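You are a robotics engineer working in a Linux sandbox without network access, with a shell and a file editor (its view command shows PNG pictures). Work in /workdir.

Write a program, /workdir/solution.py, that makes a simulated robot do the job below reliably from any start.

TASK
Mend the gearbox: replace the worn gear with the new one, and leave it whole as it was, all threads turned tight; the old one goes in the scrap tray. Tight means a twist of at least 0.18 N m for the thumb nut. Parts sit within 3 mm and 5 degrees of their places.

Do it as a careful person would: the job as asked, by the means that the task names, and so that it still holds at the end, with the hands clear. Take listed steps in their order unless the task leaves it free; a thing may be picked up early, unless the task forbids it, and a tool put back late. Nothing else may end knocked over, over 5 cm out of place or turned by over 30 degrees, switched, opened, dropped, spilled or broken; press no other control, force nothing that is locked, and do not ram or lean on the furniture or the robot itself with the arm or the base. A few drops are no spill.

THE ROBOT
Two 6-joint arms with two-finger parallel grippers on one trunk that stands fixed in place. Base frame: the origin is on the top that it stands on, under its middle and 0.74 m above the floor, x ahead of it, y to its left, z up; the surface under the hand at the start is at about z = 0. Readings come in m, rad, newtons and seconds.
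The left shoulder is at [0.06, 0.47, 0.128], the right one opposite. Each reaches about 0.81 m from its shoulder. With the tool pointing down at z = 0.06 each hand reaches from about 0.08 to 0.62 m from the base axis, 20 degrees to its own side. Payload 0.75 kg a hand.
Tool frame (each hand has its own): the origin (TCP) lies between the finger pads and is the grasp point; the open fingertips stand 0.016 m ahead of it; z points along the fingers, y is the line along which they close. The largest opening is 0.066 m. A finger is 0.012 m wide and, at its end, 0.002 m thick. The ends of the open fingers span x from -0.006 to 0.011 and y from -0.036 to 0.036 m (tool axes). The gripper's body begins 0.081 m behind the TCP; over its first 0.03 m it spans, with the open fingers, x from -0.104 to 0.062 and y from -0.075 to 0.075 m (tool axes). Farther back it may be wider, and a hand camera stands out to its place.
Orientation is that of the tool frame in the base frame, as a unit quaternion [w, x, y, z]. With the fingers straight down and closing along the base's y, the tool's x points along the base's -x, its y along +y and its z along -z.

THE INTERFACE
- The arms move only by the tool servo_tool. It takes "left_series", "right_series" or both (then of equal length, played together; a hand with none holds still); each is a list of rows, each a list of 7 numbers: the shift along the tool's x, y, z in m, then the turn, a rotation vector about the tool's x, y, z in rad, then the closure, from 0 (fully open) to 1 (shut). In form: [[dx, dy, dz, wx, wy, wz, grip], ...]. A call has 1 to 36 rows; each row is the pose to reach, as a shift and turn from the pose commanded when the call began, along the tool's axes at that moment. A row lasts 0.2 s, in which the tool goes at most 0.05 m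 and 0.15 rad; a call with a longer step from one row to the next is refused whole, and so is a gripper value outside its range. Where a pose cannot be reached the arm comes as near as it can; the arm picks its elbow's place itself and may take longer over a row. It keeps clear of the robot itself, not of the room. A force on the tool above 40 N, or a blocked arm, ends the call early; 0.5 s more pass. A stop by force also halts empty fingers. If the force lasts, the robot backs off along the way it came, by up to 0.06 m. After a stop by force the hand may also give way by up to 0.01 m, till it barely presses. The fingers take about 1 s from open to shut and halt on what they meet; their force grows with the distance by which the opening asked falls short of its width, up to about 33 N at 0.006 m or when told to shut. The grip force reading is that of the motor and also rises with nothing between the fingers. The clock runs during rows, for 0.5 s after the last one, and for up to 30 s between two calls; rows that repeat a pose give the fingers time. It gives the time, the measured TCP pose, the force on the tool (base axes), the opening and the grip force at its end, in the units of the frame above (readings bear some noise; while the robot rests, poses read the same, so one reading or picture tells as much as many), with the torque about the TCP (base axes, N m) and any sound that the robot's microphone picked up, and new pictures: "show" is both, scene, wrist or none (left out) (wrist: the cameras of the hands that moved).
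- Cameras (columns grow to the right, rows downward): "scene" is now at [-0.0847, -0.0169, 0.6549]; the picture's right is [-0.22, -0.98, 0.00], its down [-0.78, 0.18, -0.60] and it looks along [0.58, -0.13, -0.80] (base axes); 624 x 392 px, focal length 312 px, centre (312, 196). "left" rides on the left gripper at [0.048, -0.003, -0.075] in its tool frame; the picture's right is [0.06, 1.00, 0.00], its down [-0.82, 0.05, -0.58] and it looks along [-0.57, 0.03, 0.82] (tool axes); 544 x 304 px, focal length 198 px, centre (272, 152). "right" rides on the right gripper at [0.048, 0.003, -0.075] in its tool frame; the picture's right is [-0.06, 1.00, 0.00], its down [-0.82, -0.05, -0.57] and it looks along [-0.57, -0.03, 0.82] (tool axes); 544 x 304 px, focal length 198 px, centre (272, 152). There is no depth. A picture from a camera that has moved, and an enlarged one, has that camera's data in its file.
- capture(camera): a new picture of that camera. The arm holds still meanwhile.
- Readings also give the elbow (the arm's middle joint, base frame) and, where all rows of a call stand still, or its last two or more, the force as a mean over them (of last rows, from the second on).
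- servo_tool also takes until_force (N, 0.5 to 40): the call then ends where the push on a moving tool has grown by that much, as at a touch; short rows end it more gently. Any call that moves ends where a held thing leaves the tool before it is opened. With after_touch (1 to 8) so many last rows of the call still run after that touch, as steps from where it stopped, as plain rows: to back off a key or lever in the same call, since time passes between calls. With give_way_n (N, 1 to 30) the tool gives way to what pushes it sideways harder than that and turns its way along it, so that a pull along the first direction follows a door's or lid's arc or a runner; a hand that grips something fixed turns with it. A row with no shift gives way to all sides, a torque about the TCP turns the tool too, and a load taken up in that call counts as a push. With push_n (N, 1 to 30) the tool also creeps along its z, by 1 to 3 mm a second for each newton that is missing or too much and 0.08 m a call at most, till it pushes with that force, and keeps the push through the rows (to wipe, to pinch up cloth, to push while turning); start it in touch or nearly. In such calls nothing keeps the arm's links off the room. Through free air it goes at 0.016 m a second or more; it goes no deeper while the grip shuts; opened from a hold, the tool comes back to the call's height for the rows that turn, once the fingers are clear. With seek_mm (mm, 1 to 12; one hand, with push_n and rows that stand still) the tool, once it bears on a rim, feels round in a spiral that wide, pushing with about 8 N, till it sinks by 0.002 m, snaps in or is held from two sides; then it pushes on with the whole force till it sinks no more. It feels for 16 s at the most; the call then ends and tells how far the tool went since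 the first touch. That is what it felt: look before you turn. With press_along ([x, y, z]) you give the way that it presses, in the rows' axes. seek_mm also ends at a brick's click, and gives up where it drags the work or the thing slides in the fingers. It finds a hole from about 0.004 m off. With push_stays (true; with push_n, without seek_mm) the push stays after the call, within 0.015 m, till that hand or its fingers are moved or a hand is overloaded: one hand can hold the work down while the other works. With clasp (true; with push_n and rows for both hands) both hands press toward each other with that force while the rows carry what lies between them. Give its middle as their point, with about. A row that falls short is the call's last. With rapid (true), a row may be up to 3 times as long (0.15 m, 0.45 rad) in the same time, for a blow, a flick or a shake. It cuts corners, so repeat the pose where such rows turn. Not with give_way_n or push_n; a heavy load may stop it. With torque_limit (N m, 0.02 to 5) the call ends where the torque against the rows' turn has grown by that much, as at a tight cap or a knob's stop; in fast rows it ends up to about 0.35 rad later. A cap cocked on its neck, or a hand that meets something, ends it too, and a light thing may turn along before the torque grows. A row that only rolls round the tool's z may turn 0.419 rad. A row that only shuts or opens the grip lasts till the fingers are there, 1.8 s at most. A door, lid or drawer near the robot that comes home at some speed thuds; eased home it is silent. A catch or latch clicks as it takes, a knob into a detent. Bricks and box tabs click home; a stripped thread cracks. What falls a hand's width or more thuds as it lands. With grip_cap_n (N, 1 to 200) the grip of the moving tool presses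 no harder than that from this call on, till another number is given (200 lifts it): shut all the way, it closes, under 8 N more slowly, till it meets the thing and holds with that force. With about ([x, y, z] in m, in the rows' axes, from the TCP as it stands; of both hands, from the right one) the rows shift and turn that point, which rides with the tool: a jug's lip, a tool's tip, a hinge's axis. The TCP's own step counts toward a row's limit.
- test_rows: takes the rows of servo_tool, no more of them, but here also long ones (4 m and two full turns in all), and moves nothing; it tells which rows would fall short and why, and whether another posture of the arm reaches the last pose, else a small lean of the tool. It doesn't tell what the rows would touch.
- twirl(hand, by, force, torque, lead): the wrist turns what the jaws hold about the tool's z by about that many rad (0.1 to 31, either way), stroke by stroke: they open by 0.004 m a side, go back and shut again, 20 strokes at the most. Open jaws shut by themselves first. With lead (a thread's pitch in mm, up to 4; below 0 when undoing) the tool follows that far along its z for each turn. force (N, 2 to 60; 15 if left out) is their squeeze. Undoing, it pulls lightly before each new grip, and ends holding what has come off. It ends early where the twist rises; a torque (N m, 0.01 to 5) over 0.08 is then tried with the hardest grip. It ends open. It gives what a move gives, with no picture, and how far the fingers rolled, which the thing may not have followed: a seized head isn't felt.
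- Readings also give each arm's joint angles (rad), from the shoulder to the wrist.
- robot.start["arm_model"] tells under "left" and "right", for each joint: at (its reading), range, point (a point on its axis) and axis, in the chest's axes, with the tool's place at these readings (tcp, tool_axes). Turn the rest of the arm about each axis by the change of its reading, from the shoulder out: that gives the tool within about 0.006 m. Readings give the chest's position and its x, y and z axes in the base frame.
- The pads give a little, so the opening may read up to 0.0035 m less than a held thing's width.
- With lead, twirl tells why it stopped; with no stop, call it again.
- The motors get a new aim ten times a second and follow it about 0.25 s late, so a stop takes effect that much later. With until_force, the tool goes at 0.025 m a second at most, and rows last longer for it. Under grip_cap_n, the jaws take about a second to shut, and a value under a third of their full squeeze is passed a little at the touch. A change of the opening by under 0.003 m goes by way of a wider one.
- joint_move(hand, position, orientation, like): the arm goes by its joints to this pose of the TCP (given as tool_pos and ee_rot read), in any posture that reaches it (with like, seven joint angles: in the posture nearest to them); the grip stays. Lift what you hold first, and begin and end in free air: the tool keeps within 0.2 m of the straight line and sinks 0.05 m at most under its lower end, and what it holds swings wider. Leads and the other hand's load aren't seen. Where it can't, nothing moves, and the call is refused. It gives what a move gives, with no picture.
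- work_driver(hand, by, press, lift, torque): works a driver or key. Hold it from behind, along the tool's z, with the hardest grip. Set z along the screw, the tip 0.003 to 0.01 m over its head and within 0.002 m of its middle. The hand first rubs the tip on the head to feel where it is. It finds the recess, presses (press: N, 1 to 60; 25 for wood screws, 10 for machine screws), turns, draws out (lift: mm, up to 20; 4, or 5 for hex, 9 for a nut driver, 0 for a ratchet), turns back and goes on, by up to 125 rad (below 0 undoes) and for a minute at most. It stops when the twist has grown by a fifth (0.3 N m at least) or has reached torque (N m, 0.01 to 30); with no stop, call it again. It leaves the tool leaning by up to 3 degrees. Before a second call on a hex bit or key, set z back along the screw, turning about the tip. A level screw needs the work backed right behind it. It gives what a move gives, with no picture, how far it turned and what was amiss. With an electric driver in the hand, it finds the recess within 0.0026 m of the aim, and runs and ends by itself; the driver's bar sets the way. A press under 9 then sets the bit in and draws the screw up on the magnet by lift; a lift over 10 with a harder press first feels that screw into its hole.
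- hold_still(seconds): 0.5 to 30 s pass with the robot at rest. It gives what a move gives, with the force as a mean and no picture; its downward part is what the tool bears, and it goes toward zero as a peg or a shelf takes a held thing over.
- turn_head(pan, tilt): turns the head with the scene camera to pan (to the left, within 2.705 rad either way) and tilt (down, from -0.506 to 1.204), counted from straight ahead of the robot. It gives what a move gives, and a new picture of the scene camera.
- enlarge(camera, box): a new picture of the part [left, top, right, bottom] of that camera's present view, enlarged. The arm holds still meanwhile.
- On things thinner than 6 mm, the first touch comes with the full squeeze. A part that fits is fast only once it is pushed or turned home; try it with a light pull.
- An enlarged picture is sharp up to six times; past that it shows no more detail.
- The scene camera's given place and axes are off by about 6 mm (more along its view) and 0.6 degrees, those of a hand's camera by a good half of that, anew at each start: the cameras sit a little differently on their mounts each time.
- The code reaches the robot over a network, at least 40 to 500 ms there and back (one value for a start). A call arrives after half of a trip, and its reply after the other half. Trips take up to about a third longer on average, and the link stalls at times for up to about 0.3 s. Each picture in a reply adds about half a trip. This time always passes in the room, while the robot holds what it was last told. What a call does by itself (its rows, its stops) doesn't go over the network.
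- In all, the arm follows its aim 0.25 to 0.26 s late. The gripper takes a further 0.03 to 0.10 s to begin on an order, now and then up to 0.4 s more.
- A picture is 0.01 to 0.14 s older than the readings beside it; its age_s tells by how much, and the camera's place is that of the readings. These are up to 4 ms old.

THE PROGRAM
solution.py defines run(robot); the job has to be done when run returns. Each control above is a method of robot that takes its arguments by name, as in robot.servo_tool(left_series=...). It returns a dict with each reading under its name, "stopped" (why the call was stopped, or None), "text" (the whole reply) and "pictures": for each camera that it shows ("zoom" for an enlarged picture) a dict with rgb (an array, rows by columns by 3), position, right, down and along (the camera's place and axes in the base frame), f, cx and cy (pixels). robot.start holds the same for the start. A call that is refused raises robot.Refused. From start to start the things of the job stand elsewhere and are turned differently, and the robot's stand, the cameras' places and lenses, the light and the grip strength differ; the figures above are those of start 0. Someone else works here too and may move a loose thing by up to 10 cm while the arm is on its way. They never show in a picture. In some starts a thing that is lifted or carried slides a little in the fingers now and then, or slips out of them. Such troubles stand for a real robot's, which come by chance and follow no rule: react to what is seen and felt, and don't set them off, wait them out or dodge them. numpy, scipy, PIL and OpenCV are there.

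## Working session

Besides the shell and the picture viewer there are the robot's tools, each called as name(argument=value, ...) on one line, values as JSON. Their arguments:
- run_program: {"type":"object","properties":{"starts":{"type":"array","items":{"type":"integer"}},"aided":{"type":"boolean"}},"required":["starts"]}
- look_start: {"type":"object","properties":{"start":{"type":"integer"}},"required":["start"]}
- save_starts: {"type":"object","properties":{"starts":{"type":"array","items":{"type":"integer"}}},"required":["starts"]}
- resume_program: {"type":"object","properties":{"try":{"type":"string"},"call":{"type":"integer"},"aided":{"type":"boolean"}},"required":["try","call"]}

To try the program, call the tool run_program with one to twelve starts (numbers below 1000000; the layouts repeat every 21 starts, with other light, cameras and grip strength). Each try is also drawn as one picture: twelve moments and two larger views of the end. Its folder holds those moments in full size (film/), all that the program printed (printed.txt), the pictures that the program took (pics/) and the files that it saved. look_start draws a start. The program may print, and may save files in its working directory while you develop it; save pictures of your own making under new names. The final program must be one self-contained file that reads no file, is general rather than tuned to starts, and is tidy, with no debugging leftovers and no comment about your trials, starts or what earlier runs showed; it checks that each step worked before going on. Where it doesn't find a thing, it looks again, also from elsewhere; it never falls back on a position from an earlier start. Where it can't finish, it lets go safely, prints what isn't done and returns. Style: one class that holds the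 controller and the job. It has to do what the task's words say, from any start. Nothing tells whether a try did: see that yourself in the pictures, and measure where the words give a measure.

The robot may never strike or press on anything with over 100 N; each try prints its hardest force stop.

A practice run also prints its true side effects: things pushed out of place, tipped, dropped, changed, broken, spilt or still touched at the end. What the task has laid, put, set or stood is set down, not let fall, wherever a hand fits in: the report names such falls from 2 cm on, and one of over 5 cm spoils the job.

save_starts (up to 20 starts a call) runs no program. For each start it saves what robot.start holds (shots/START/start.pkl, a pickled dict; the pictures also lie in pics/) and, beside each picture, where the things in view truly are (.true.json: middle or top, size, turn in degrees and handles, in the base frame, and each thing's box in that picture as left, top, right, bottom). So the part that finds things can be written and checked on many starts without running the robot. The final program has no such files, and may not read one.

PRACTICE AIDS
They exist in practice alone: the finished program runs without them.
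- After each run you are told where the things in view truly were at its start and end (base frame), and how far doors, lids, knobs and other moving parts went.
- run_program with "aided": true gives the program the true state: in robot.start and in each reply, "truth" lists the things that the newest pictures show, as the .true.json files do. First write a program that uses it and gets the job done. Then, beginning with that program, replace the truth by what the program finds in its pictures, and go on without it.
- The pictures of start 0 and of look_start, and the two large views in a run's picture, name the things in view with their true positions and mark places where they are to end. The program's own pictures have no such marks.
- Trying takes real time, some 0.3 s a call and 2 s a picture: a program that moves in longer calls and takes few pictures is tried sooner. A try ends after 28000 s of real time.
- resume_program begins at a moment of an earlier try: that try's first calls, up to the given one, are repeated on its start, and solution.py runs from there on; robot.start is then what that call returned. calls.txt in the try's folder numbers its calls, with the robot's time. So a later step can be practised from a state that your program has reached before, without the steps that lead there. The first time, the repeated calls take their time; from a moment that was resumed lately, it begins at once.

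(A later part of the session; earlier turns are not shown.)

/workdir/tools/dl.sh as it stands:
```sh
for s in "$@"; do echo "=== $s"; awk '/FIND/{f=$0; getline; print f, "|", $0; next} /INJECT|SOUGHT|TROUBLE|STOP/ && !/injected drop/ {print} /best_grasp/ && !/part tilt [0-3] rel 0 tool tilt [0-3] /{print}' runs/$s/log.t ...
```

```bash
cd /workdir; sh tools/dl.sh 031_start32 031_start33
```

```text
=== 031_start32
#93 t185 INJECT drop 'thumb nut') [312.37 80.06 108.47]
#108 t190 FIND left thumb nut True | T[0.344, 0.027, 0.066] 90.0 0
#108 t190 SOUGHT thumb nut [348.04 29.55 57.48] tilt 1 fitted None
#125 t216 INJECT drop 'thumb nut') [409.76 81.28 105.94]
#145 t221 FIND left thumb nut False | T[0.39, 0.004, 0.066] 58.0 180
#151 t347 FIND scene thumb nut False | T[0.39, 0.004, 0.066] 58.0 180
#158 t347 FIND scene thumb nut False | T[0.39, 0.004, 0.066] 58.0 180
#179 t593 FIND left thumb nut False | T[0.39, 0.004, 0.066] 58.0 180
#268 t1081 FIND right thumb nut False | T[0.39, 0.004, 0.066] 58.0 180
#268 t1081 TROUBLE ('the thumb nut was not found')
#407 t2035 FIND right thumb nut False | T[0.39, 0.004, 0.066] 58.0 180
#407 t2035 TROUBLE ('the thumb nut was not found')
#422 t2154 INJECT drop 'cover') [297.64 102.43 72.56]
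#437 t2159 FIND left cover True | T[0.321, 0.048, 0.043] 132.0 16
#437 t2159 SOUGHT cover [332.87 48.97 22.92] tilt 17 fitted None
#438 t2192 best_grasp left cover part tilt 17 rel 0 tool tilt 17 roll 14
#441 t2195 best_grasp left cover part tilt 17 rel 0 tool tilt 17 roll 14
#479 t2242 INJECT drop 'double gear') [405.77 81.1 90.95]
#494 t2248 FIND left double gear False | T[0.696, 0.218, -0.719] 145.0 52
#494 t2248 TROUBLE ('on the floor')
#509 t2281 INJECT drop 'worn gear') [340.57 21.72 192.46]
#525 t2286 FIND left worn gear True | T[0.309, -0.059, 0.013] 24.0 0
#525 t2286 SOUGHT worn gear [316.96 -57.6 0.3 ] tilt 0 fitted None
#526 t2299 best_grasp left worn gear part tilt 0 rel 3 tool tilt 3 roll -60
#541 t2340 INJECT drop 'worn gear') [340.5 25.22 257.75]
#558 t2346 FIND left worn gear False | T[0.258, -0.088, 0.014] 37.0 127
#567 t2399 FIND scene worn gear False | T[0.258, -0.088, 0.014] 37.0 127
#575 t2399 FIND scene worn gear False | T[0.258, -0.088, 0.014] 37.0 127
#598 t2771 FIND left worn gear False | T[0.258, -0.088, 0.014] 37.0 127
#686 t3195 FIND right worn gear False | T[0.258, -0.088, 0.014] 37.0 127
#686 t3195 TROUBLE ('the worn gear was not found')
#832 t4258 FIND right worn gear False | T[0.258, -0.088, 0.014] 37.0 127
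#832 t4258 TROUBLE ('the worn gear was not found')
#847 t4420 INJECT drop 'new gear') [373.68 108.92 77.69]
#863 t4425 FIND left new gear True | T[0.306, 0.096, 0.019] -177.0 18
#863 t4425 SOUGHT new gear [306.39 96.28 8.13] tilt 17 fitted None
#864 t4452 best_grasp left new gear part tilt 17 rel 0 tool tilt 17 roll -32
#867 t4457 best_grasp left new gear part tilt 17 rel 0 tool tilt 17 roll -31
#879 t4475 INJECT drop 'new gear') [368.75 88.81 106.03]
#902 t4480 FIND left new gear False | T[0.307, -0.046, 0.014] 22.0 134
#913 t4648 FIND scene new gear False | T[0.307, -0.046, 0.014] 22.0 134
#923 t4648 FIND scene new gear False | T[0.307, -0.046, 0.014] 22.0 134
#952 t5101 FIND left new gear False | T[0.307, -0.046, 0.014] 22.0 134
#973 t5280 FIND left new gear True | T[0.307, -0.046, 0.014] 22.0 134
#994 t5461 SOUGHT new gear [312.09 -43.69 19.52] tilt 133 fitted None
#995 t5633 best_grasp left new gear part tilt 133 rel 86 tool tilt 47 roll -16
 #998 STOP stopped in row 5 (left hand): the force on the tool passed its limit at 40 N 
#998 t5645 TROUBLE ('the left hand has met something')
#1000 t5647 best_grasp left new gear part tilt 133 rel 86 tool tilt 47 roll -16
 #1003 STOP stopped in row 5 (left hand): the force on the tool passed its limit at 42 N 
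#1003 t5653 TROUBLE ('the left hand has met something')
 #1008 STOP stopped in row 5 (left hand): the force on the tool passed its limit at 40 N 
 #1013 STOP stopped in row 5 (left hand): the force on the tool passed its limit at 42 N 
=== 031_start33
#89 t179 INJECT drop 'thumb nut') [451.45 135.73 92.26]
#109 t184 FIND left thumb nut False | T[0.403, 0.064, 0.066] 94.0 0
#112 t313 FIND scene thumb nut True | T[0.403, 0.064, 0.066] 94.0 0
#125 t322 FIND left thumb nut True | T[0.403, 0.064, 0.066] 94.0 0
#125 t322 SOUGHT thumb nut [403.92 66.04 58.22] tilt 0 fitted None
#143 t356 INJECT drop 'thumb nut') [453.58 105.84 85.83]
#161 t362 FIND left thumb nut False | T[0.401, 0.04, 0.071] -118.0 90
#168 t447 FIND scene thumb nut False | T[0.401, 0.04, 0.071] -118.0 90
#174 t447 FIND scene thumb nut True | T[0.401, 0.04, 0.071] -118.0 90
#204 t623 FIND left thumb nut True | T[0.401, 0.04, 0.071] -118.0 90
#204 t623 SOUGHT thumb nut [396.44 43.42 65.76] tilt 90 fitted None
#205 t966 best_grasp left thumb nut part tilt 90 rel 83 tool tilt 8 roll 28
#217 t987 TROUBLE ('again')
#231 t993 FIND left thumb nut True | T[0.447, 0.153, 0.008] 150.0 0
#231 t993 SOUGHT thumb nut [446.53 153.58 -0.66] tilt 1 fitted None
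#246 t1017 INJECT drop 'thumb nut') [460.57 125.74 89.52]
#266 t1022 FIND left thumb nut True | T[0.431, 0.081, 0.008] 97.0 180
#266 t1022 SOUGHT thumb nut [439.44 75.56 7.37] tilt 177 fitted None
#267 t1130 best_grasp left thumb nut part tilt 177 rel 132 tool tilt 48 roll -74
 #273 STOP stopped in row 3 (left hand): the force on the tool passed its limit at 46 N 
#273 t1141 TROUBLE ('the left hand has met something')
#275 t1145 best_grasp left thumb nut part tilt 177 rel 132 tool tilt 48 roll -74
 #282 STOP stopped in row 3 (left hand): the force on the tool passed its limit at 47 N 
#282 t1154 TROUBLE ('the left hand has met something')
 #290 STOP stopped in row 3 (left hand): the force on the tool passed its limit at 42 N 
 #298 STOP stopped in row 4 (left hand): the force on the tool passed its limit at 43 N 
 #306 STOP stopped in row 3 (left hand): the force on the tool passed its limit at 41 N 
 #315 STOP stopped in row 3 (left hand): the force on the tool passed its limit at 46 N 
 #323 STOP stopped in row 3 (left hand): the force on the tool passed its limit at 40 N 
 #331 STOP stopped in row 3 (left hand): the force on the tool passed its limit at 40 N 
#352 t1258 INJECT drop 'cover') [332.19 119.59 84.3 ]
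#367 t1263 FIND left cover True | T[0.384, 0.055, 0.049] 136.0 13
#367 t1263 SOUGHT cover [396.61 59.35 27.8 ] tilt 13 fitted None
#368 t1296 best_grasp left cover part tilt 13 rel 0 tool tilt 13 roll 12
#371 t1300 best_grasp left cover part tilt 13 rel 0 tool tilt 13 roll 13
#402 t1343 INJECT drop 'double gear') [458.11 112.08 93.15]
#416 t1348 FIND left double gear False | T[0.303, 0.053, 0.021] 144.0 51
#420 t1355 FIND scene double gear True | T[0.303, 0.053, 0.021] 144.0 51
#436 t1396 FIND left double gear True | T[0.303, 0.053, 0.021] 144.0 51
#436 t1396 SOUGHT double gear [304.2 42.76 12.33] tilt 53 fitted None
#437 t1476 best_grasp left double gear part tilt 53 rel 6 tool tilt 47 roll -30
#449 t1496 TROUBLE ('the double gear is not where it was')
#465 t1510 FIND left double gear True | T[0.3, 0.029, 0.018] 98.0 0
#465 t1510 SOUGHT double gear [301.09 29.92 0.64] tilt 1 fitted None
#482 t1540 INJECT drop 'double gear') [475.11 125.65 103.3 ]
#498 t1545 FIND left double gear True | T[0.374, 0.152, 0.018] -50.0 136
#498 t1545 SOUGHT double gear [362.33 148.03 33.88] tilt 137 fitted None
#499 t1594 best_grasp left double gear part tilt 137 rel 97 tool tilt 40 roll 32
 #502 STOP stopped in row 5 (left hand): the force on the tool passed its limit at 46 N 
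#504 t1604 best_grasp left double gear part tilt 137 rel 95 tool tilt 42 roll 31
 #507 STOP stopped in row 5 (left hand): the force on the tool passed its limit at 46 N 
#509 t1611 best_grasp left double gear part tilt 136 rel 95 tool tilt 42 roll 31
 #512 STOP stopped in row 5 (left hand): the force on the tool passed its limit at 47 N 
#514 t1618 best_grasp left double gear part tilt 136 rel 95 tool tilt 42 roll 31
 #517 STOP stopped in row 5 (left hand): the force on the tool passed its limit at 45 N 
#519 t1624 best_grasp left double gear part tilt 136 rel 95 tool tilt 42 roll 32
 #522 STOP stopped in row 5 (left hand): the force on the tool passed its limit at 45 N 
#524 t1631 best_grasp left double gear part tilt 136 rel 95 tool tilt 42 roll 32
 #527 STOP stopped in row 5 (left hand): the force on the tool passed its limit at 43 N 
 #542 STOP stopped in row 5 (left hand): the force on the tool passed its limit at 48 N 
#560 t1689 INJECT drop 'worn gear') [332.68 103.78 79.04]
#579 t1694 FIND left worn gear True | T[0.272, 0.115, 0.02] 83.0 18
#579 t1694 SOUGHT worn gear [264.52 112.36 11.2 ] tilt 19 fitted None
#580 t1791 best_grasp left worn gear part tilt 19 rel 0 tool tilt 19 roll 89
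#583 t1798 best_grasp left worn gear part tilt 19 rel 0 tool tilt 19 roll -90
#597 t1836 INJECT drop 'worn gear') [348.71 78.87 138.22]
#612 t1841 FIND left worn gear True | T[0.365, 0.073, 0.031] -165.0 0
#612 t1841 SOUGHT worn gear [362.97 72.45 19.44] tilt 0 fitted 0.0005053104053618675
#625 t1873 INJECT drop 'worn gear') [309.33 55.81 135.75]
#644 t1878 FIND left worn gear True | T[0.271, 0.077, 0.014] 175.0 134
#644 t1878 SOUGHT worn gear [273.42 59.71 22.98] tilt 134 fitted None
#645 t1968 best_grasp left worn gear part tilt 134 rel 86 tool tilt 48 roll -11
#662 t2014 TROUBLE ('again')
#675 t2017 FIND left worn gear True | T[0.113, 0.025, 0.013] -165.0 0
#675 t2017 SOUGHT worn gear [118.97 27.21 2.93] tilt 1 fitted None
#711 t2079 INJECT drop 'new gear') [287.2 168.92 67.07]
#731 t2084 FIND left new gear False | T[0.316, 0.115, 0.015] -41.0 134
#738 t2178 FIND scene new gear True | T[0.316, 0.115, 0.015] -41.0 134
#755 t2218 FIND left new gear True | T[0.316, 0.115, 0.015] -41.0 134
#755 t2218 SOUGHT new gear [322.62 108.98 28.24] tilt 134 fitted None
#756 t2304 best_grasp left new gear part tilt 134 rel 86 tool tilt 48 roll -5
#779 t2354 TROUBLE ('again')
#793 t2359 FIND left new gear True | T[0.161, 0.123, 0.013] 86.0 0
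#793 t2359 SOUGHT new gear [162.92 123.96 3.53] tilt 0 fitted None
#809 t2387 INJECT drop 'new gear') [298.68 159.99 67.15]
#829 t2393 FIND left new gear True | T[0.326, 0.118, 0.019] 112.0 17
#829 t2393 SOUGHT new gear [334.29 119.33 10.52] tilt 17 fitted None
#830 t2455 best_grasp left new gear part tilt 17 rel 0 tool tilt 17 roll -61
#833 t2461 best_grasp left new gear part tilt 16 rel 0 tool tilt 16 roll -61
#846 t2482 INJECT drop 'new gear') [223.63 106.96 96.17]
#865 t2487 FIND left new gear True | T[0.293, 0.074, 0.019] 178.0 18
#865 t2487 SOUGHT new gear [300.23 82.37 10.09] tilt 17 fitted None
#866 t2585 best_grasp left new gear part tilt 17 rel 0 tool tilt 17 roll -1
#869 t2589 best_grasp left new gear part tilt 17 rel 0 tool tilt 17 roll -1
```

```bash
cd /workdir; ls; wc -l src/*; cat mk.sh; cat tools/full.txt; cat src/a_head.py
```

```text
__pycache__
log.txt
mk.sh
pics
runs
shots
solution.py
src
start0
tools
  225 src/a_head.py
  299 src/b_arm.py
  189 src/c_eye.py
  249 src/d_survey.py
  642 src/e_job.py
  189 src/z_dev.py
 1793 total
cat /workdir/src/[a-y]_*.py /workdir/src/z_dev.py - > /workdir/solution.py


def run(robot):
    s = Dev(robot)
    try: s.run()
    finally: s.dump()
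"""Replaces the worn gear of a gearbox and closes the gearbox again."""
import cv2
import numpy as np
from numpy.linalg import inv, norm
from scipy.spatial import ConvexHull
from scipy.spatial.transform import Rotation

UP = np.array([0.0, 0.0, 1.0])
FLIP = np.diag([1.0, -1.0, -1.0, 1.0])
DARK, ANY, LINE = 1, 0, 2  # Kinds of edge: darker inside, any step, thin dark line.


def frame(place=(0, 0, 0), turn=(0, 0, 0)):
    pose = np.eye(4)
    pose[:3, :3], pose[:3, 3] = Rotation.from_rotvec(turn).as_matrix(), place
    return pose


def spin(angle):
    return frame(turn=angle * UP)


def shifted(pose, shift):
    return frame(shift) @ pose


def apply(pose, points):
    return np.asarray(points, float) @ pose[:3, :3].T + pose[:3, 3]


def offset(goal, pose):
    """The shift and the rotation vector, in base axes, that take pose to goal."""
    return np.concatenate([goal[:3, 3] - pose[:3, 3], cv2.Rodrigues(goal[:3, :3] @ pose[:3, :3].T)[0][:, 0]])


def moved(pose, step):
    result = frame(pose[:3, 3] + step[:3], step[3:])
    result[:3, :3] = result[:3, :3] @ pose[:3, :3]
    return result


def yaw(pose):
    return np.arctan2(pose[1, 0], pose[0, 0])


def tilt(pose):
    return np.arccos(np.clip(pose[2, 2], -1, 1))


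def wrap(angle, period=2 * np.pi):
    return (angle + period / 2) % period - period / 2


def chain(corners, step, kind):
    """Edge samples (point, tangent, kind) along a line of corners."""
    rows = []
    for a, b in zip(np.array(corners[:-1], float), np.array(corners[1:], float)):
        count = max(1, round(norm(b - a) / step))
        rows += [[*(a + (b - a) * (i + 0.5) / count), *((b - a) / norm(b - a)), kind] for i in range(count)]
    return np.array(rows)


def loop(corners, z, step, kind=ANY):
    return chain([(x, y, z) for x, y in [*corners, corners[0]]], step, kind)


def oblong(x0, x1, y):
    return [(x0, -y), (x1, -y), (x1, y), (x0, y)]


def star(count, profile, x=0.0):
    """An outline that repeats a profile of (radius, sideways offset) count times round (x, 0)."""
    return [(x + r * np.cos(a) - s * np.sin(a), r * np.sin(a) + s * np.cos(a))
            for a in np.arange(count) * 2 * np.pi / count for r, s in profile]


def ring(radius, z, x=0.0, count=24, kind=ANY):
    return loop(star(count, [(radius / np.cos(np.pi / count), 0)], x), z, 1.0, kind)


def placed(pose, edges):
    return np.c_[apply(pose, edges[:, :3]), edges[:, 3:6] @ pose[:3, :3].T, edges[:, 6]]


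def prism(corners, z0, z1):
    return np.array([(x, y, z) for x, y in corners for z in (z0, z1)])


def drum(radius, z0, z1, x=0.0):
    return prism(star(12, [(radius, 0)], x), z0, z1)


def faces(points):
    """The planes that bound a convex solid, with a level one that blunts any ridge at its top."""
    return np.unique(np.vstack([ConvexHull(points).equations, (*UP, -points[:, 2].max())]).round(6), axis=0)


def project(view, points):
    local = (np.asarray(points, float) - view["pose"][:3, 3]) @ view["pose"][:3, :3]
    return view["centre"] + view["f"] * local[..., :2] / np.maximum(local[..., 2:], 1e-3)


def sample(image, pixels):
    """Values of an image at rows of pixel positions; zero outside it."""
    return cv2.remap(image, (pixels - 0.5).astype(np.float32), None, cv2.INTER_LINEAR)


TEETH = star(22, [(0.01935, -0.00145), (0.0212, -0.0012), (0.0233, -0.0004),
                  (0.0233, 0.0004), (0.0212, 0.0012), (0.01935, 0.00145)])
LOBES = np.array(star(12, [(0.0134, 0), (0.01185, 0.00317)]))
LID = [(x, y, 0.046) for x, y in oblong(-0.0642, 0.0642, 0.029)]
LEANS = (0, 0.3, np.pi, 2.35, np.pi / 2, 0.8)  # The tilts at which a part comes to rest; all but two only after a fall.
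GEAR = dict(
    edges=[ring(0.0075, 0.026, count=36), ring(0.0032, 0.026), ring(0.0076, 0.010)],
    teeth=[loop(TEETH, 0.010, 0.002)],
    under=[loop(TEETH, 0, 0.002), ring(0.0032, 0, count=36)],
    solids=[drum(0.0235, 0, 0.010), drum(0.0077, 0.010, 0.026)],
    seat=(0.034, 0, 0.018), entry=0.0315, pitch=np.pi / 11, width=0.015, hold=(0.002, 0, 0.029), radius=0.024,
    middle=0.01, rim=(0.015, 0.045), leans=LEANS, falls=[(0.034, 0, 0.021), (0.02, 0, 0.016)])

# Each part in its own frame: the origin is the middle of its underside. The seat is its place in the
# housing, entry the height above that at which its bore meets the shaft, hold the point where the tool grips it,
# rim the tool's height and the width for gripping it when it has toppled, and falls the places on the
# housing at which it may come to rest after slipping out.
PARTS = {
    "thumb nut": dict(
        edges=[ring(0.0034, 0.016)],
        teeth=[loop(0.955 * LOBES, 0.016, 0.0012), loop(LOBES, 0.005, 0.0012)],
        under=[loop(LOBES, 0.005, 0.0012), ring(0.007, 0), ring(0.003, 0)],
        solids=[drum(0.0122, 0.005, 0.015), drum(0.007, 0, 0.005)],
        seat=(0, 0, 0.058), entry=0.0133, pitch=np.pi / 6, width=0.026, hold=(0, 0, 0.019), radius=0.013,
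        tint=(-1.15, -0.01, 0.02), middle=0.01, rim=(0.0205, 0.026), leans=LEANS,
        falls=[(0, 0, 0.062)] + [(x, y, 0.058) for x in (0, 0.033, -0.033) for y in (-0.015, 0.015)]),
    "cover": dict(
        edges=[chain((LID + LID)[i:i + 2], 0.002, ANY if i % 2 else DARK) for i in range(4)] + [ring(0.004, 0.046)],
        teeth=[],
        under=[loop(oblong(-0.064, 0.064, 0.029), z, 0.002) for z in (0, 0.046)],
        solids=[prism(oblong(-0.064, 0.064, 0.029), 0, 0.046)],
        seat=(0, 0, 0.012), entry=0.015, pitch=np.pi, width=0.058, hold=(0, 0, 0.045), radius=0.071,
        tint=(-0.9, -0.03, 0.09), middle=0.023, rim=(0.033, 0.058), leans=LEANS[:3],
        falls=[(0, 0, 0.015), (0.04, 0, 0.012)]),
    "double gear": dict(
        edges=[ring(0.0084, 0.036, count=36), ring(0.0032, 0.0362), ring(0.0086, 0.0226)],
        teeth=[loop(TEETH, 0.0226, 0.002)],
        under=[loop(TEETH, 0.013, 0.002), ring(0.0032, 0, count=36)],
        solids=[drum(0.0135, 0, 0.013), drum(0.0235, 0.013, 0.0226), drum(0.0087, 0.0226, 0.036)],
        seat=(0, 0, 0.018), entry=0.0533, pitch=np.pi / 11, width=0.017, hold=(0.002, 0, 0.0415), radius=0.024,
        tint=(-0.68, -0.26, 0.48), middle=0.02, rim=(0.028, 0.045), leans=LEANS, falls=[(0, 0, 0.021)]),
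    "worn gear": dict(GEAR, tint=(-0.9, 0.2, -0.26)),
    "new gear": dict(GEAR, tint=(-0.15, 0, 0)),
}

# The housing's origin lies on the table under the stud; its x points away from the motor.
HOUSING = dict(
    edges=[loop(oblong(-0.0599, 0.0599, 0.0247), 0.0138, 0.002, LINE),
           loop(oblong(-0.155, 0.072, 0.036), 0.0105, 0.004, DARK),
           ring(0.0064, 0.046, -0.034), ring(0.0018, 0.050, -0.034, 16),
           ring(0.0018, 0.050, 0.034, 16), ring(0.002, 0.0718, 0, 16)],
    solids=[prism(oblong(-0.155, 0.072, 0.036), 0, 0.0102), drum(0.022, -0.152, -0.068, 0.035)[:, ::-1],
            drum(0.0135, 0.031, 0.041, -0.034), drum(0.0065, 0.016, 0.046, -0.034),
            drum(0.003, 0.016, 0.072), drum(0.003, 0.016, 0.050, 0.034)],
    tint=(-0.8, -0.02, 0.05), middle=0.02, pitch=2 * np.pi)
GEARBOX = dict(
    edges=[HOUSING["edges"][1]] + [placed(frame(PARTS[name]["seat"]), rows) for name in ("cover", "thumb nut")
                                   for rows in PARTS[name]["teeth"] or PARTS[name]["edges"][:4]],
    solids=HOUSING["solids"][:2] + [PARTS[name]["solids"][0] + PARTS[name]["seat"] for name in ("cover", "thumb nut")],
    tint=(-1.1, -0.03, 0.09), middle=0.04, pitch=2 * np.pi)
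TRAY = dict(
    edges=[loop(oblong(-0.0545, 0.0545, 0.0445), 0.028, 0.003)],
    solids=[prism(oblong(-0.055, 0.055, 0.045), 0, 0.028)],
    tint=(-0.73, 0.85, 0), middle=0.014, pitch=np.pi)
CUP = dict(
    edges=[ring(0.0435, 0.112, count=48), ring(0.03, 0, count=36)],
    solids=[np.vstack([drum(0.031, 0, 0), drum(0.046, 0.112, 0.112)])],
    tint=(-0.95, 0.15, -0.2), middle=0.045, pitch=0.0)
BLOCK = dict(
    edges=[loop(oblong(-0.0295, 0.0295, 0.0295), 0.008, 0.002)],
    solids=[prism(oblong(-0.0295, 0.0295, 0.0295), 0, 0.008), drum(0.004, 0.008, 0.03)],
    tint=(-0.42, 0.18, -0.26), middle=0.010, pitch=np.pi / 2)
BOARD = [(-0.21, -0.0965, 0.0), (0.21, -0.0965, 0.0), (0.21, 0.06, 0.265), (-0.21, 0.06, 0.265)]
LEAFLET = dict(
    edges=[chain(BOARD + BOARD[:1], 0.006, ANY)],
    solids=[np.vstack([BOARD, (-0.21, 0.0965, 0), (0.21, 0.0965, 0)])],
    tint=(-0.2, 0, 0), middle=0.11, pitch=2 * np.pi)
SHAPES = {**PARTS, "housing": HOUSING, "gearbox": GEARBOX, "tray": TRAY, "cup": CUP, "block": BLOCK, "leaflet": LEAFLET,
          "trunk": dict(solids=[drum(0.05, 0, 0.03), np.vstack([drum(0.025, 0.03, 0.03), drum(0.025, 0.5, 0.5, -0.12)])])}

# The table's plane in cells of 2 mm.
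GRID = np.dstack(np.broadcast_arrays(np.arange(0.76, -0.06, -0.002)[:, None], np.arange(0.44, -0.56, -0.002), 0.0))


class GearboxMender:
    """Controls both arms and the cameras, and does the job with them."""

    HANDS = ("left", "right")
    JOINTS = [0, 1, 3, 4, 5, 6]
    PLAY = np.array([4.0, 13.0, 4.0, 2.0, 1.5, 4.0]) * 1e-3  # How far friction keeps each joint behind its aim.
    OPENING = 0.066
    PADS = frame((0.002, 0, 0.010))
    TRIES = 9
    TOPPLED = 0.55  # From this tilt on, a part is gripped by its rim and set upright.
    TWIST = 0.28  # N m beyond the wrist's friction: well over what counts as tight, well under what strips the thread.

    def __init__(self, robot):
        self.robot, self.troubles = robot, (RuntimeError, np.linalg.LinAlgError, robot.Refused)
        self.random = np.random.default_rng(0)
        self.arms = {hand: self.describe_arm(hand) for hand in self.HANDS}
        self.lenses = {name: self.as_view(picture) for name, picture in robot.start["pictures"].items()}
        self.q, self.reading = {}, {}
        self.note(robot.start)
        for hand, arm in self.arms.items():
            arm["mount"] = inv(self.tool(hand)) @ self.lenses[hand]["pose"]
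            self.trust_reading(hand)
        self.hulls = {name: [faces(points) for points in shape["solids"]] for name, shape in SHAPES.items()}
        self.place = {"trunk": frame()}  # Where each thing that is not in a hand was last seen.
        self.held = {}  # For each hand that holds a part: its name and its pose in the tool frame.
        self.fitted = dict.fromkeys(["worn gear", "double gear", "cover", "thumb nut"], 0.0)  # Height above the seat.
        self.pan, self.scene_shift = None, np.zeros(3)
        self.pulled = np.zeros(3)  # How far the robot has moved the gearbox.
        self.lost = {}  # Where each lost thing was last known to be.
        self.patience = self.TRIES  # How many more tries the present step gets.
        self.idle_twist = []  # Torque readings while the nut turned freely.
        self.turned = dict.fromkeys(PARTS, 0.0)  # How each part is, or is to be, turned in the housing.
        self.toothed = None  # The gear in the housing whose teeth were last measured.
```

```bash
cd /workdir; cat src/b_arm.py
```

```text
    # ---------------------------------------------------------------- arm model

    def describe_arm(self, hand):
        start = self.robot.start
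        model = start["arm_model"][hand]
        at, limits, points, axes = (np.array(model[key])[self.JOINTS] for key in ("at", "range", "point", "axis"))
        tool = frame(np.add(model["tcp"], start["chest position"]),
                     Rotation.from_matrix(np.transpose(model["tool_axes"])).as_rotvec())
        return dict(at=at, limits=limits.T, points=points + start["chest position"], tool=tool,
                    axes=axes / norm(axes, axis=1)[:, None], closure=0.0, width=0.0, lag=np.zeros(6), mount_fit=0.4,
                    error=np.zeros(9), doubt=np.diag([0.04] * 6 + [0.004] * 3) ** 2)

    def forward(self, hand, q):
        """The tool's pose, its Jacobian and the joints' places for these joint angles."""
        arm = self.arms[hand]
        turns = Rotation.from_rotvec(arm["axes"] * (q - arm["at"])[:, None]).as_matrix()
        link, points, axes = np.eye(4), [], []
        for point, axis, turn in zip(arm["points"], arm["axes"], turns):
            points.append(link[:3, :3] @ point + link[:3, 3])
            axes.append(link[:3, :3] @ axis)
            link[:3, :3] = link[:3, :3] @ turn
            link[:3, 3] = points[-1] - link[:3, :3] @ point
        pose, points, axes = link @ arm["tool"], np.array(points), np.array(axes).T
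        levers = (pose[:3, 3] - points).T
        return pose, np.vstack([axes[[1, 2, 0]] * levers[[2, 0, 1]] - axes[[2, 0, 1]] * levers[[1, 2, 0]], axes]), points

    def inverse(self, hand, goal, q):
        low, high = self.arms[hand]["limits"] + [[0, 0, 0.25, 0, 0, -9], [0, 0, 0, 0, 0, 9]]
        for _ in range(30):
            pose, jacobian, _ = self.forward(hand, q)
            miss = offset(goal, pose)
            if np.abs(miss).max() < 1e-5:
                break
            step = np.linalg.solve(jacobian.T @ jacobian + 1e-5 * np.eye(6), jacobian.T @ miss)
            q = np.clip(q + step * min(1, 0.4 / np.abs(step).max()), low, high)
        return q

    def tool(self, hand, q=None):
        """Where the tool truly is at these joint readings, as far as the cameras have told."""
        error = self.arms[hand]["error"]
        return shifted(self.forward(hand, (self.q[hand] if q is None else q) + error[:6])[0], error[6:])

    def joints_for(self, hand, goal, near=None):
        """The joint readings that put the tool at goal, or as near as it comes."""
        arm = self.arms[hand]
        seed = arm["at"] if near is None else near
        q = self.inverse(hand, shifted(goal, -arm["error"][6:]), seed + arm["error"][:6]) - arm["error"][:6]
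        if near is None:
            q[5] = wrap(q[5])
        return np.clip(q, *arm["limits"])

    def reaches(self, hand, goal):
        if norm(apply(goal, (0, 0, -0.2)) - self.arms[hand]["error"][6:] - self.shoulder(hand)) > 0.607:
            return False
        return np.abs(offset(goal, self.tool(hand, self.joints_for(hand, goal)))).max() < 0.001

    def learn_error(self, hand, rows, miss, noise, point):
        """Kalman update of the joints' offsets from some rows of the offset of a point fixed to the tool."""
        arm = self.arms[hand]
        pose, jacobian, _ = self.forward(hand, self.q[hand] + arm["error"][:6])
        jacobian[:3] += np.cross(jacobian[3:].T, point - pose[:3, 3]).T
        effect = np.hstack([jacobian, np.eye(6, 3)])[rows]
        gain = arm["doubt"] @ effect.T @ inv(effect @ arm["doubt"] @ effect.T + np.diag(noise) ** 2)
        arm["error"] += gain @ miss
        arm["doubt"] -= gain @ effect @ arm["doubt"]

    def trust_reading(self, hand):
        """Whatever the tool's true lean, its place is within some millimetres of the reading."""
        place = self.tool(hand)[:3, 3]
        self.learn_error(hand, [0, 1, 2], self.forward(hand, self.q[hand])[0][:3, 3] - place, [0.006] * 3, place)

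    def shoulder(self, hand):
        return self.arms[hand]["points"][1]

    def outward(self, hand, point):
        way = (point - self.shoulder(hand)) * (1, 1, 0)
        return way / norm(way)

    def facing(self, hand, point):
        """The level frame at a point whose x points at the shoulder, as the unrolled tool's x does."""
        way = self.outward(hand, point)
        return frame(point, np.arctan2(-way[1], -way[0]) * UP)

    def leaned(self, hand, pose, angle):
        """The tool's pose with the fingers leaned away from the shoulder, about their pads."""
        turn = angle * np.cross(self.outward(hand, pose[:3, 3]), UP)
        return moved(pose @ self.PADS, np.r_[0, 0, 0, turn]) @ inv(self.PADS)

    def clearance(self, hand, q, skip=(), tips=True):
        """How far the arm stays from the table and the known things on it; with tips, also the fingertips and their load."""
        pose, (_, shoulder, elbow, _, wrist, _) = self.tool(hand, q), self.forward(hand, q)[2]
        bend = moved(frame(), np.r_[0, 0, 0, -0.197 * np.cross(UP, self.outward(hand, wrist))])
        corner = shoulder + 0.98 * apply(bend, elbow - shoulder)
        links = [(shoulder, corner, 0.022), (corner, elbow, 0.035), (elbow, wrist, 0.03),
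                 (wrist, apply(pose, (0, 0, -0.11)), 0.035)]
        side = max(self.gap(hand), 0.03) / 2
        body = [(-0.094, 0, -0.095), (-0.094, 0, -0.125), (-0.055, 0, -0.095), (0.052, 0, -0.085)]
        body += [(x, y, -0.095) for x in (-0.02, 0.02) for y in (-0.065, -0.03, 0.03, 0.065)]
        body += [(0.003, s * (side + y), z) for s in (-1, 1) for y, z in ((0.012, -0.05), (0.002, -0.02))]
        body += [(0.003, s * (side - 0.006), 0.004) for s in (-1, 1) if tips]
        balls = [np.c_[np.linspace(a, b, 10), np.full(10, radius)] for a, b, radius in links]
        balls.append(np.c_[apply(pose, body), np.full(len(body), 0.012)])
        if tips and hand in self.held:
            name, grasp = self.held[hand]
            corners = np.vstack(PARTS[name]["solids"])
            corners = apply(pose @ grasp, np.vstack([corners * (x, 1, 1) for x in (0, 0.5, 1)]))
            balls.append(np.c_[corners, np.zeros(len(corners))])
        balls = np.vstack(balls)
        room = np.minimum(self.distances(balls[:, :3], self.place.keys() - set(skip)), balls[:, 2] + 0.02)
        return (room - balls[:, 3]).min()

    def distances(self, points, names):
        room = np.ones(len(points))
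        for name in names:
            local = apply(inv(self.place[name]), points)
            for planes in self.hulls[name]:
                room = np.minimum(room, (local @ planes[:, :3].T + planes[:, 3]).max(1))
        return room

    # ---------------------------------------------------------------- motion

    def note(self, reply):
        self.reading = reply
        for hand in self.HANDS:
            w, x, y, z = reply[hand + "_ee_rot"]
            pose = frame(reply[hand + "_tool_pos"], Rotation.from_quat([x, y, z, w]).as_rotvec())
            self.q[hand] = self.inverse(hand, pose, np.array(reply[hand + "_joint angles"])[self.JOINTS])

    def gap(self, hand):
        return self.reading[hand + "_finger_gap"]

    def play(self, hand, path, touch=False, **options):
        """Runs through joint readings, aiming ahead of each joint by as much as its friction holds it back.

        With touch, the tool may be held short by something, and is then known to press on it."""
        arm, lag = self.arms[hand], np.zeros(6)
        path = list(path)
        while path:
            start = self.q[hand]
            last, aim, rows = start, start + arm["lag"], []
            origin, reached = inv(self.forward(hand, aim)[0]), np.zeros(6)
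            while path and len(rows) < 30:
                going = np.abs(path[0] - last) > 0.15 * self.PLAY + 2e-4
                lag = np.where(going, np.sign(path[0] - last) * self.PLAY, lag)
                last = np.where(going, path.pop(0), last)
                step = offset(origin @ self.forward(hand, last + lag)[0], np.eye(4))
                if norm(step[3:]) > 2.6 and rows:
                    path.insert(0, last)
                    break
                count = int(max(norm((step - reached)[:3]) / 0.048, norm((step - reached)[3:]) / 0.145)) + 1
                rows += [[*row, arm["closure"]] for row in np.linspace(reached, step, count + 1)[1:].tolist()]
                aim, reached = last + lag, step
            self.note(self.robot.servo_tool(**{hand + "_series": rows}, **options))
            arm["lag"] = aim - self.q[hand]
            if self.reading["stopped"]:
                arm["lag"] = np.zeros(6)
                return False
            if not touch:
                went = np.abs(self.q[hand] - start) > 0.003
                arm["lag"] = np.where(went, lag, np.clip(arm["lag"], -self.PLAY, self.PLAY))
        return True

    def line(self, hand, q, goal, step):
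        """Joint readings along a straight line from q to goal, easing in and out."""
        start = self.tool(hand, q)
        way = offset(goal, start)
        count = int(1.5 * max(norm(way[:3]) / step, norm(way[3:]) / 0.11)) + 1
        path = [q]
        for share in np.linspace(0, 1, count + 1)[1:]:
            path.append(self.joints_for(hand, moved(start, way * share ** 2 * (3 - 2 * share)), path[-1]))
        return path[1:]

    def swing(self, hand, start, end):
        """Joint readings along an even change of all joints, easing in and out."""
        poses = [self.tool(hand, q) for q in np.linspace(start, end, 13)]
        steps = np.array([offset(b, a) for a, b in zip(poses, poses[1:])])
        count = int(18 * max(norm(steps[:, :3], axis=1).max() / 0.035, norm(steps[:, 3:], axis=1).max() / 0.125)) + 1
        return [start + (end - start) * share ** 2 * (3 - 2 * share) for share in np.linspace(0, 1, count + 1)[1:]]

    def slide(self, hand, goal, step=0.02, **options):
        return self.play(hand, self.line(hand, self.q[hand], goal, step), **options)

    def rise(self, hand, height, step=0.02, **options):
        return self.slide(hand, shifted(self.tool(hand), height * UP), step, **options)

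    def lifted(self, hand, q, height):
        """The joint readings with the tool raised to a height, and leaned as far as its reach demands."""
        pose = self.tool(hand, q)
        if height <= pose[2, 3]:
            return q
        for lean in np.arange(0, 1.3, 0.1):
            goal = self.leaned(hand, shifted(pose, (height - pose[2, 3]) * UP), lean)
            if self.reaches(hand, goal):
                break
        return self.joints_for(hand, goal, q)

    def room_along(self, hand, corners, least):
        """The room on a way through these joint readings, or some value below least. A load is kept from over the cup."""
        ends, room = np.array([self.tool(hand, q)[:3, 3] for q in (corners[0], corners[-1])]), 1.0
        way = np.vstack([np.linspace(a, b, int(np.abs((b - a) / (1, 1, 1, 3, 3, 5)).max() / 0.04) + 2)
                         for a, b in zip(corners, corners[1:])])
        for q in self.random.permutation(way):
            place = self.tool(hand, q)[:3, 3]
            if norm((place - ends) * (4, 4, 1), axis=1).min() > 0.03:
                room = min(room, self.clearance(hand, q))
                if hand in self.held and "cup" in self.place:
                    room = min(room, max(0.008, norm((place - self.place["cup"][:3, 3])[:2]) - 0.05))
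            if room < least:
                break
        return room

    def route(self, hand, start, end):
        """The lowest way up, across and down that is clear of the things. Gives the room on it and its corners."""
        best = (-1.0, None)
        for height in np.arange(min(self.tool(hand, q)[2, 3] for q in (start, end)), 0.42, 0.015):
            a, b = self.lifted(hand, start, height), self.lifted(hand, end, height)
            for via in ([], [np.r_[b[0], a[1:]]], [np.r_[a[0], b[1:]]]):
                corners = [start, a, *via, b, end]
                room = self.room_along(hand, corners, best[0] + 0.002)
                if room >= best[0] + 0.002:
                    best = room, corners
                if best[0] > 0.017:
                    return best
        return best

    def travel(self, hand, goal):
        room, corners = self.route(hand, self.q[hand], self.joints_for(hand, goal))
        if room < -0.008:
            raise RuntimeError(f"the {hand} arm has no free way")
        if not self.play(hand, [q for a, b in zip(corners, corners[1:]) for q in self.swing(hand, a, b)]):
            raise RuntimeError(f"the {hand} arm was stopped on its way")

    def home(self, hand):
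        place = self.shoulder(hand) * (1, 0.87, 0) + (0.33, 0, 0.24 if hand == "left" else 0.34)
        return self.facing(hand, place) @ FLIP

    def retire(self, hand):
        """Takes an arm out of the way of the other one and of the scene camera."""
        if norm(offset(self.home(hand), self.tool(hand))[:3]) < 0.04:
            return
        if len(self.place) == 1:
            raised = self.lifted(hand, self.q[hand], self.home(hand)[2, 3])
            self.play(hand, self.swing(hand, self.q[hand], raised))
        self.travel(hand, self.home(hand))

    def make_way(self, hand=None):
        """Retires the arms other than this one."""
        for side in self.HANDS:
            if side != hand:
                self.retire(side)

    def trim(self, hand, point, shift, turn=0.0, lifter=2, **options):
        """Shifts a point that rides with the tool a little: sideways by the wrist, which has little friction,
        and up or down by one more joint.

        A brief roll on the way makes the robot solve its own pose afresh, and so more exactly."""
        pose, jacobian, _ = self.forward(hand, self.q[hand] + self.arms[hand]["error"][:6])
        jacobian[:3] += np.cross(jacobian[3:].T, point - pose[:3, 3]).T
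        aims, joints = ([0, 1, 2, 5], [lifter, 3, 4, 5]) if shift[2] else ([0, 1, 5], [3, 4, 5])
        step, rows = np.zeros(6), int(abs(shift[2]) / 0.004) + 1
        step[joints] = np.linalg.solve(jacobian[np.ix_(aims, joints)], np.r_[shift, 0, 0, turn][aims])
        path = self.q[hand] + np.outer(np.minimum(np.arange(1, rows + 2) / rows, 1), step)
        path[-2, 5] += 0.04
        return self.play(hand, path, **options)

    def settle(self, hand, goal, point=(0, 0, 0), leeway=0.002):
        """Brings the tool to goal, most exactly at a point given in the tool frame. Leeway is that of the height."""
        for attempt in range(8):
            pose = self.tool(hand)
            miss, turn = apply(goal, point) - apply(pose, point), offset(goal, pose)[3:]
            miss[2] *= abs(miss[2]) > leeway * (0.75 if attempt < 4 else 2)
            if attempt < 2 and (norm(miss[:2]) > 0.004 or abs(miss[2]) > 0.008 or norm(turn[:2]) > 0.025):
                self.slide(hand, goal, 0.012)
            elif norm(miss[:2]) > 0.0008 or abs(miss[2]) > leeway or abs(turn[2]) > 0.02:
                gain = max(0.4, 1 - 0.0006 / (norm(miss[:2]) + 1e-9))
                self.trim(hand, apply(pose, point), miss * (gain, gain, 0.7), turn[2])
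            else:
                break
            if self.reading["stopped"]:
                raise RuntimeError(f"the {hand} hand has met something")

    def jaws(self, hand, opening, force=None):
        """Opens the fingers to a width, or with a force shuts them on what lies between them."""
        arm = self.arms[hand]
        if np.any(np.abs(arm["lag"]) > 1.2 * self.PLAY):
            self.play(hand, [self.q[hand]])
        arm["closure"] = float(np.clip(1 - opening / self.OPENING, 0, 1))
        row = [0, 0, 0, 0, 0, 0, arm["closure"]]
        self.note(self.robot.servo_tool(**{hand + "_series": [row]}, **({"grip_cap_n": force} if force else {})))

    def grip(self, hand, width, force):
        """Shuts the fingers. Tells whether they met something of this width."""
        self.arms[hand]["width"] = width
        self.jaws(hand, 0, force)
        return self.holds(hand)

    def holds(self, hand):
        return abs(self.gap(hand) + 0.001 - self.arms[hand]["width"]) < 0.004
```

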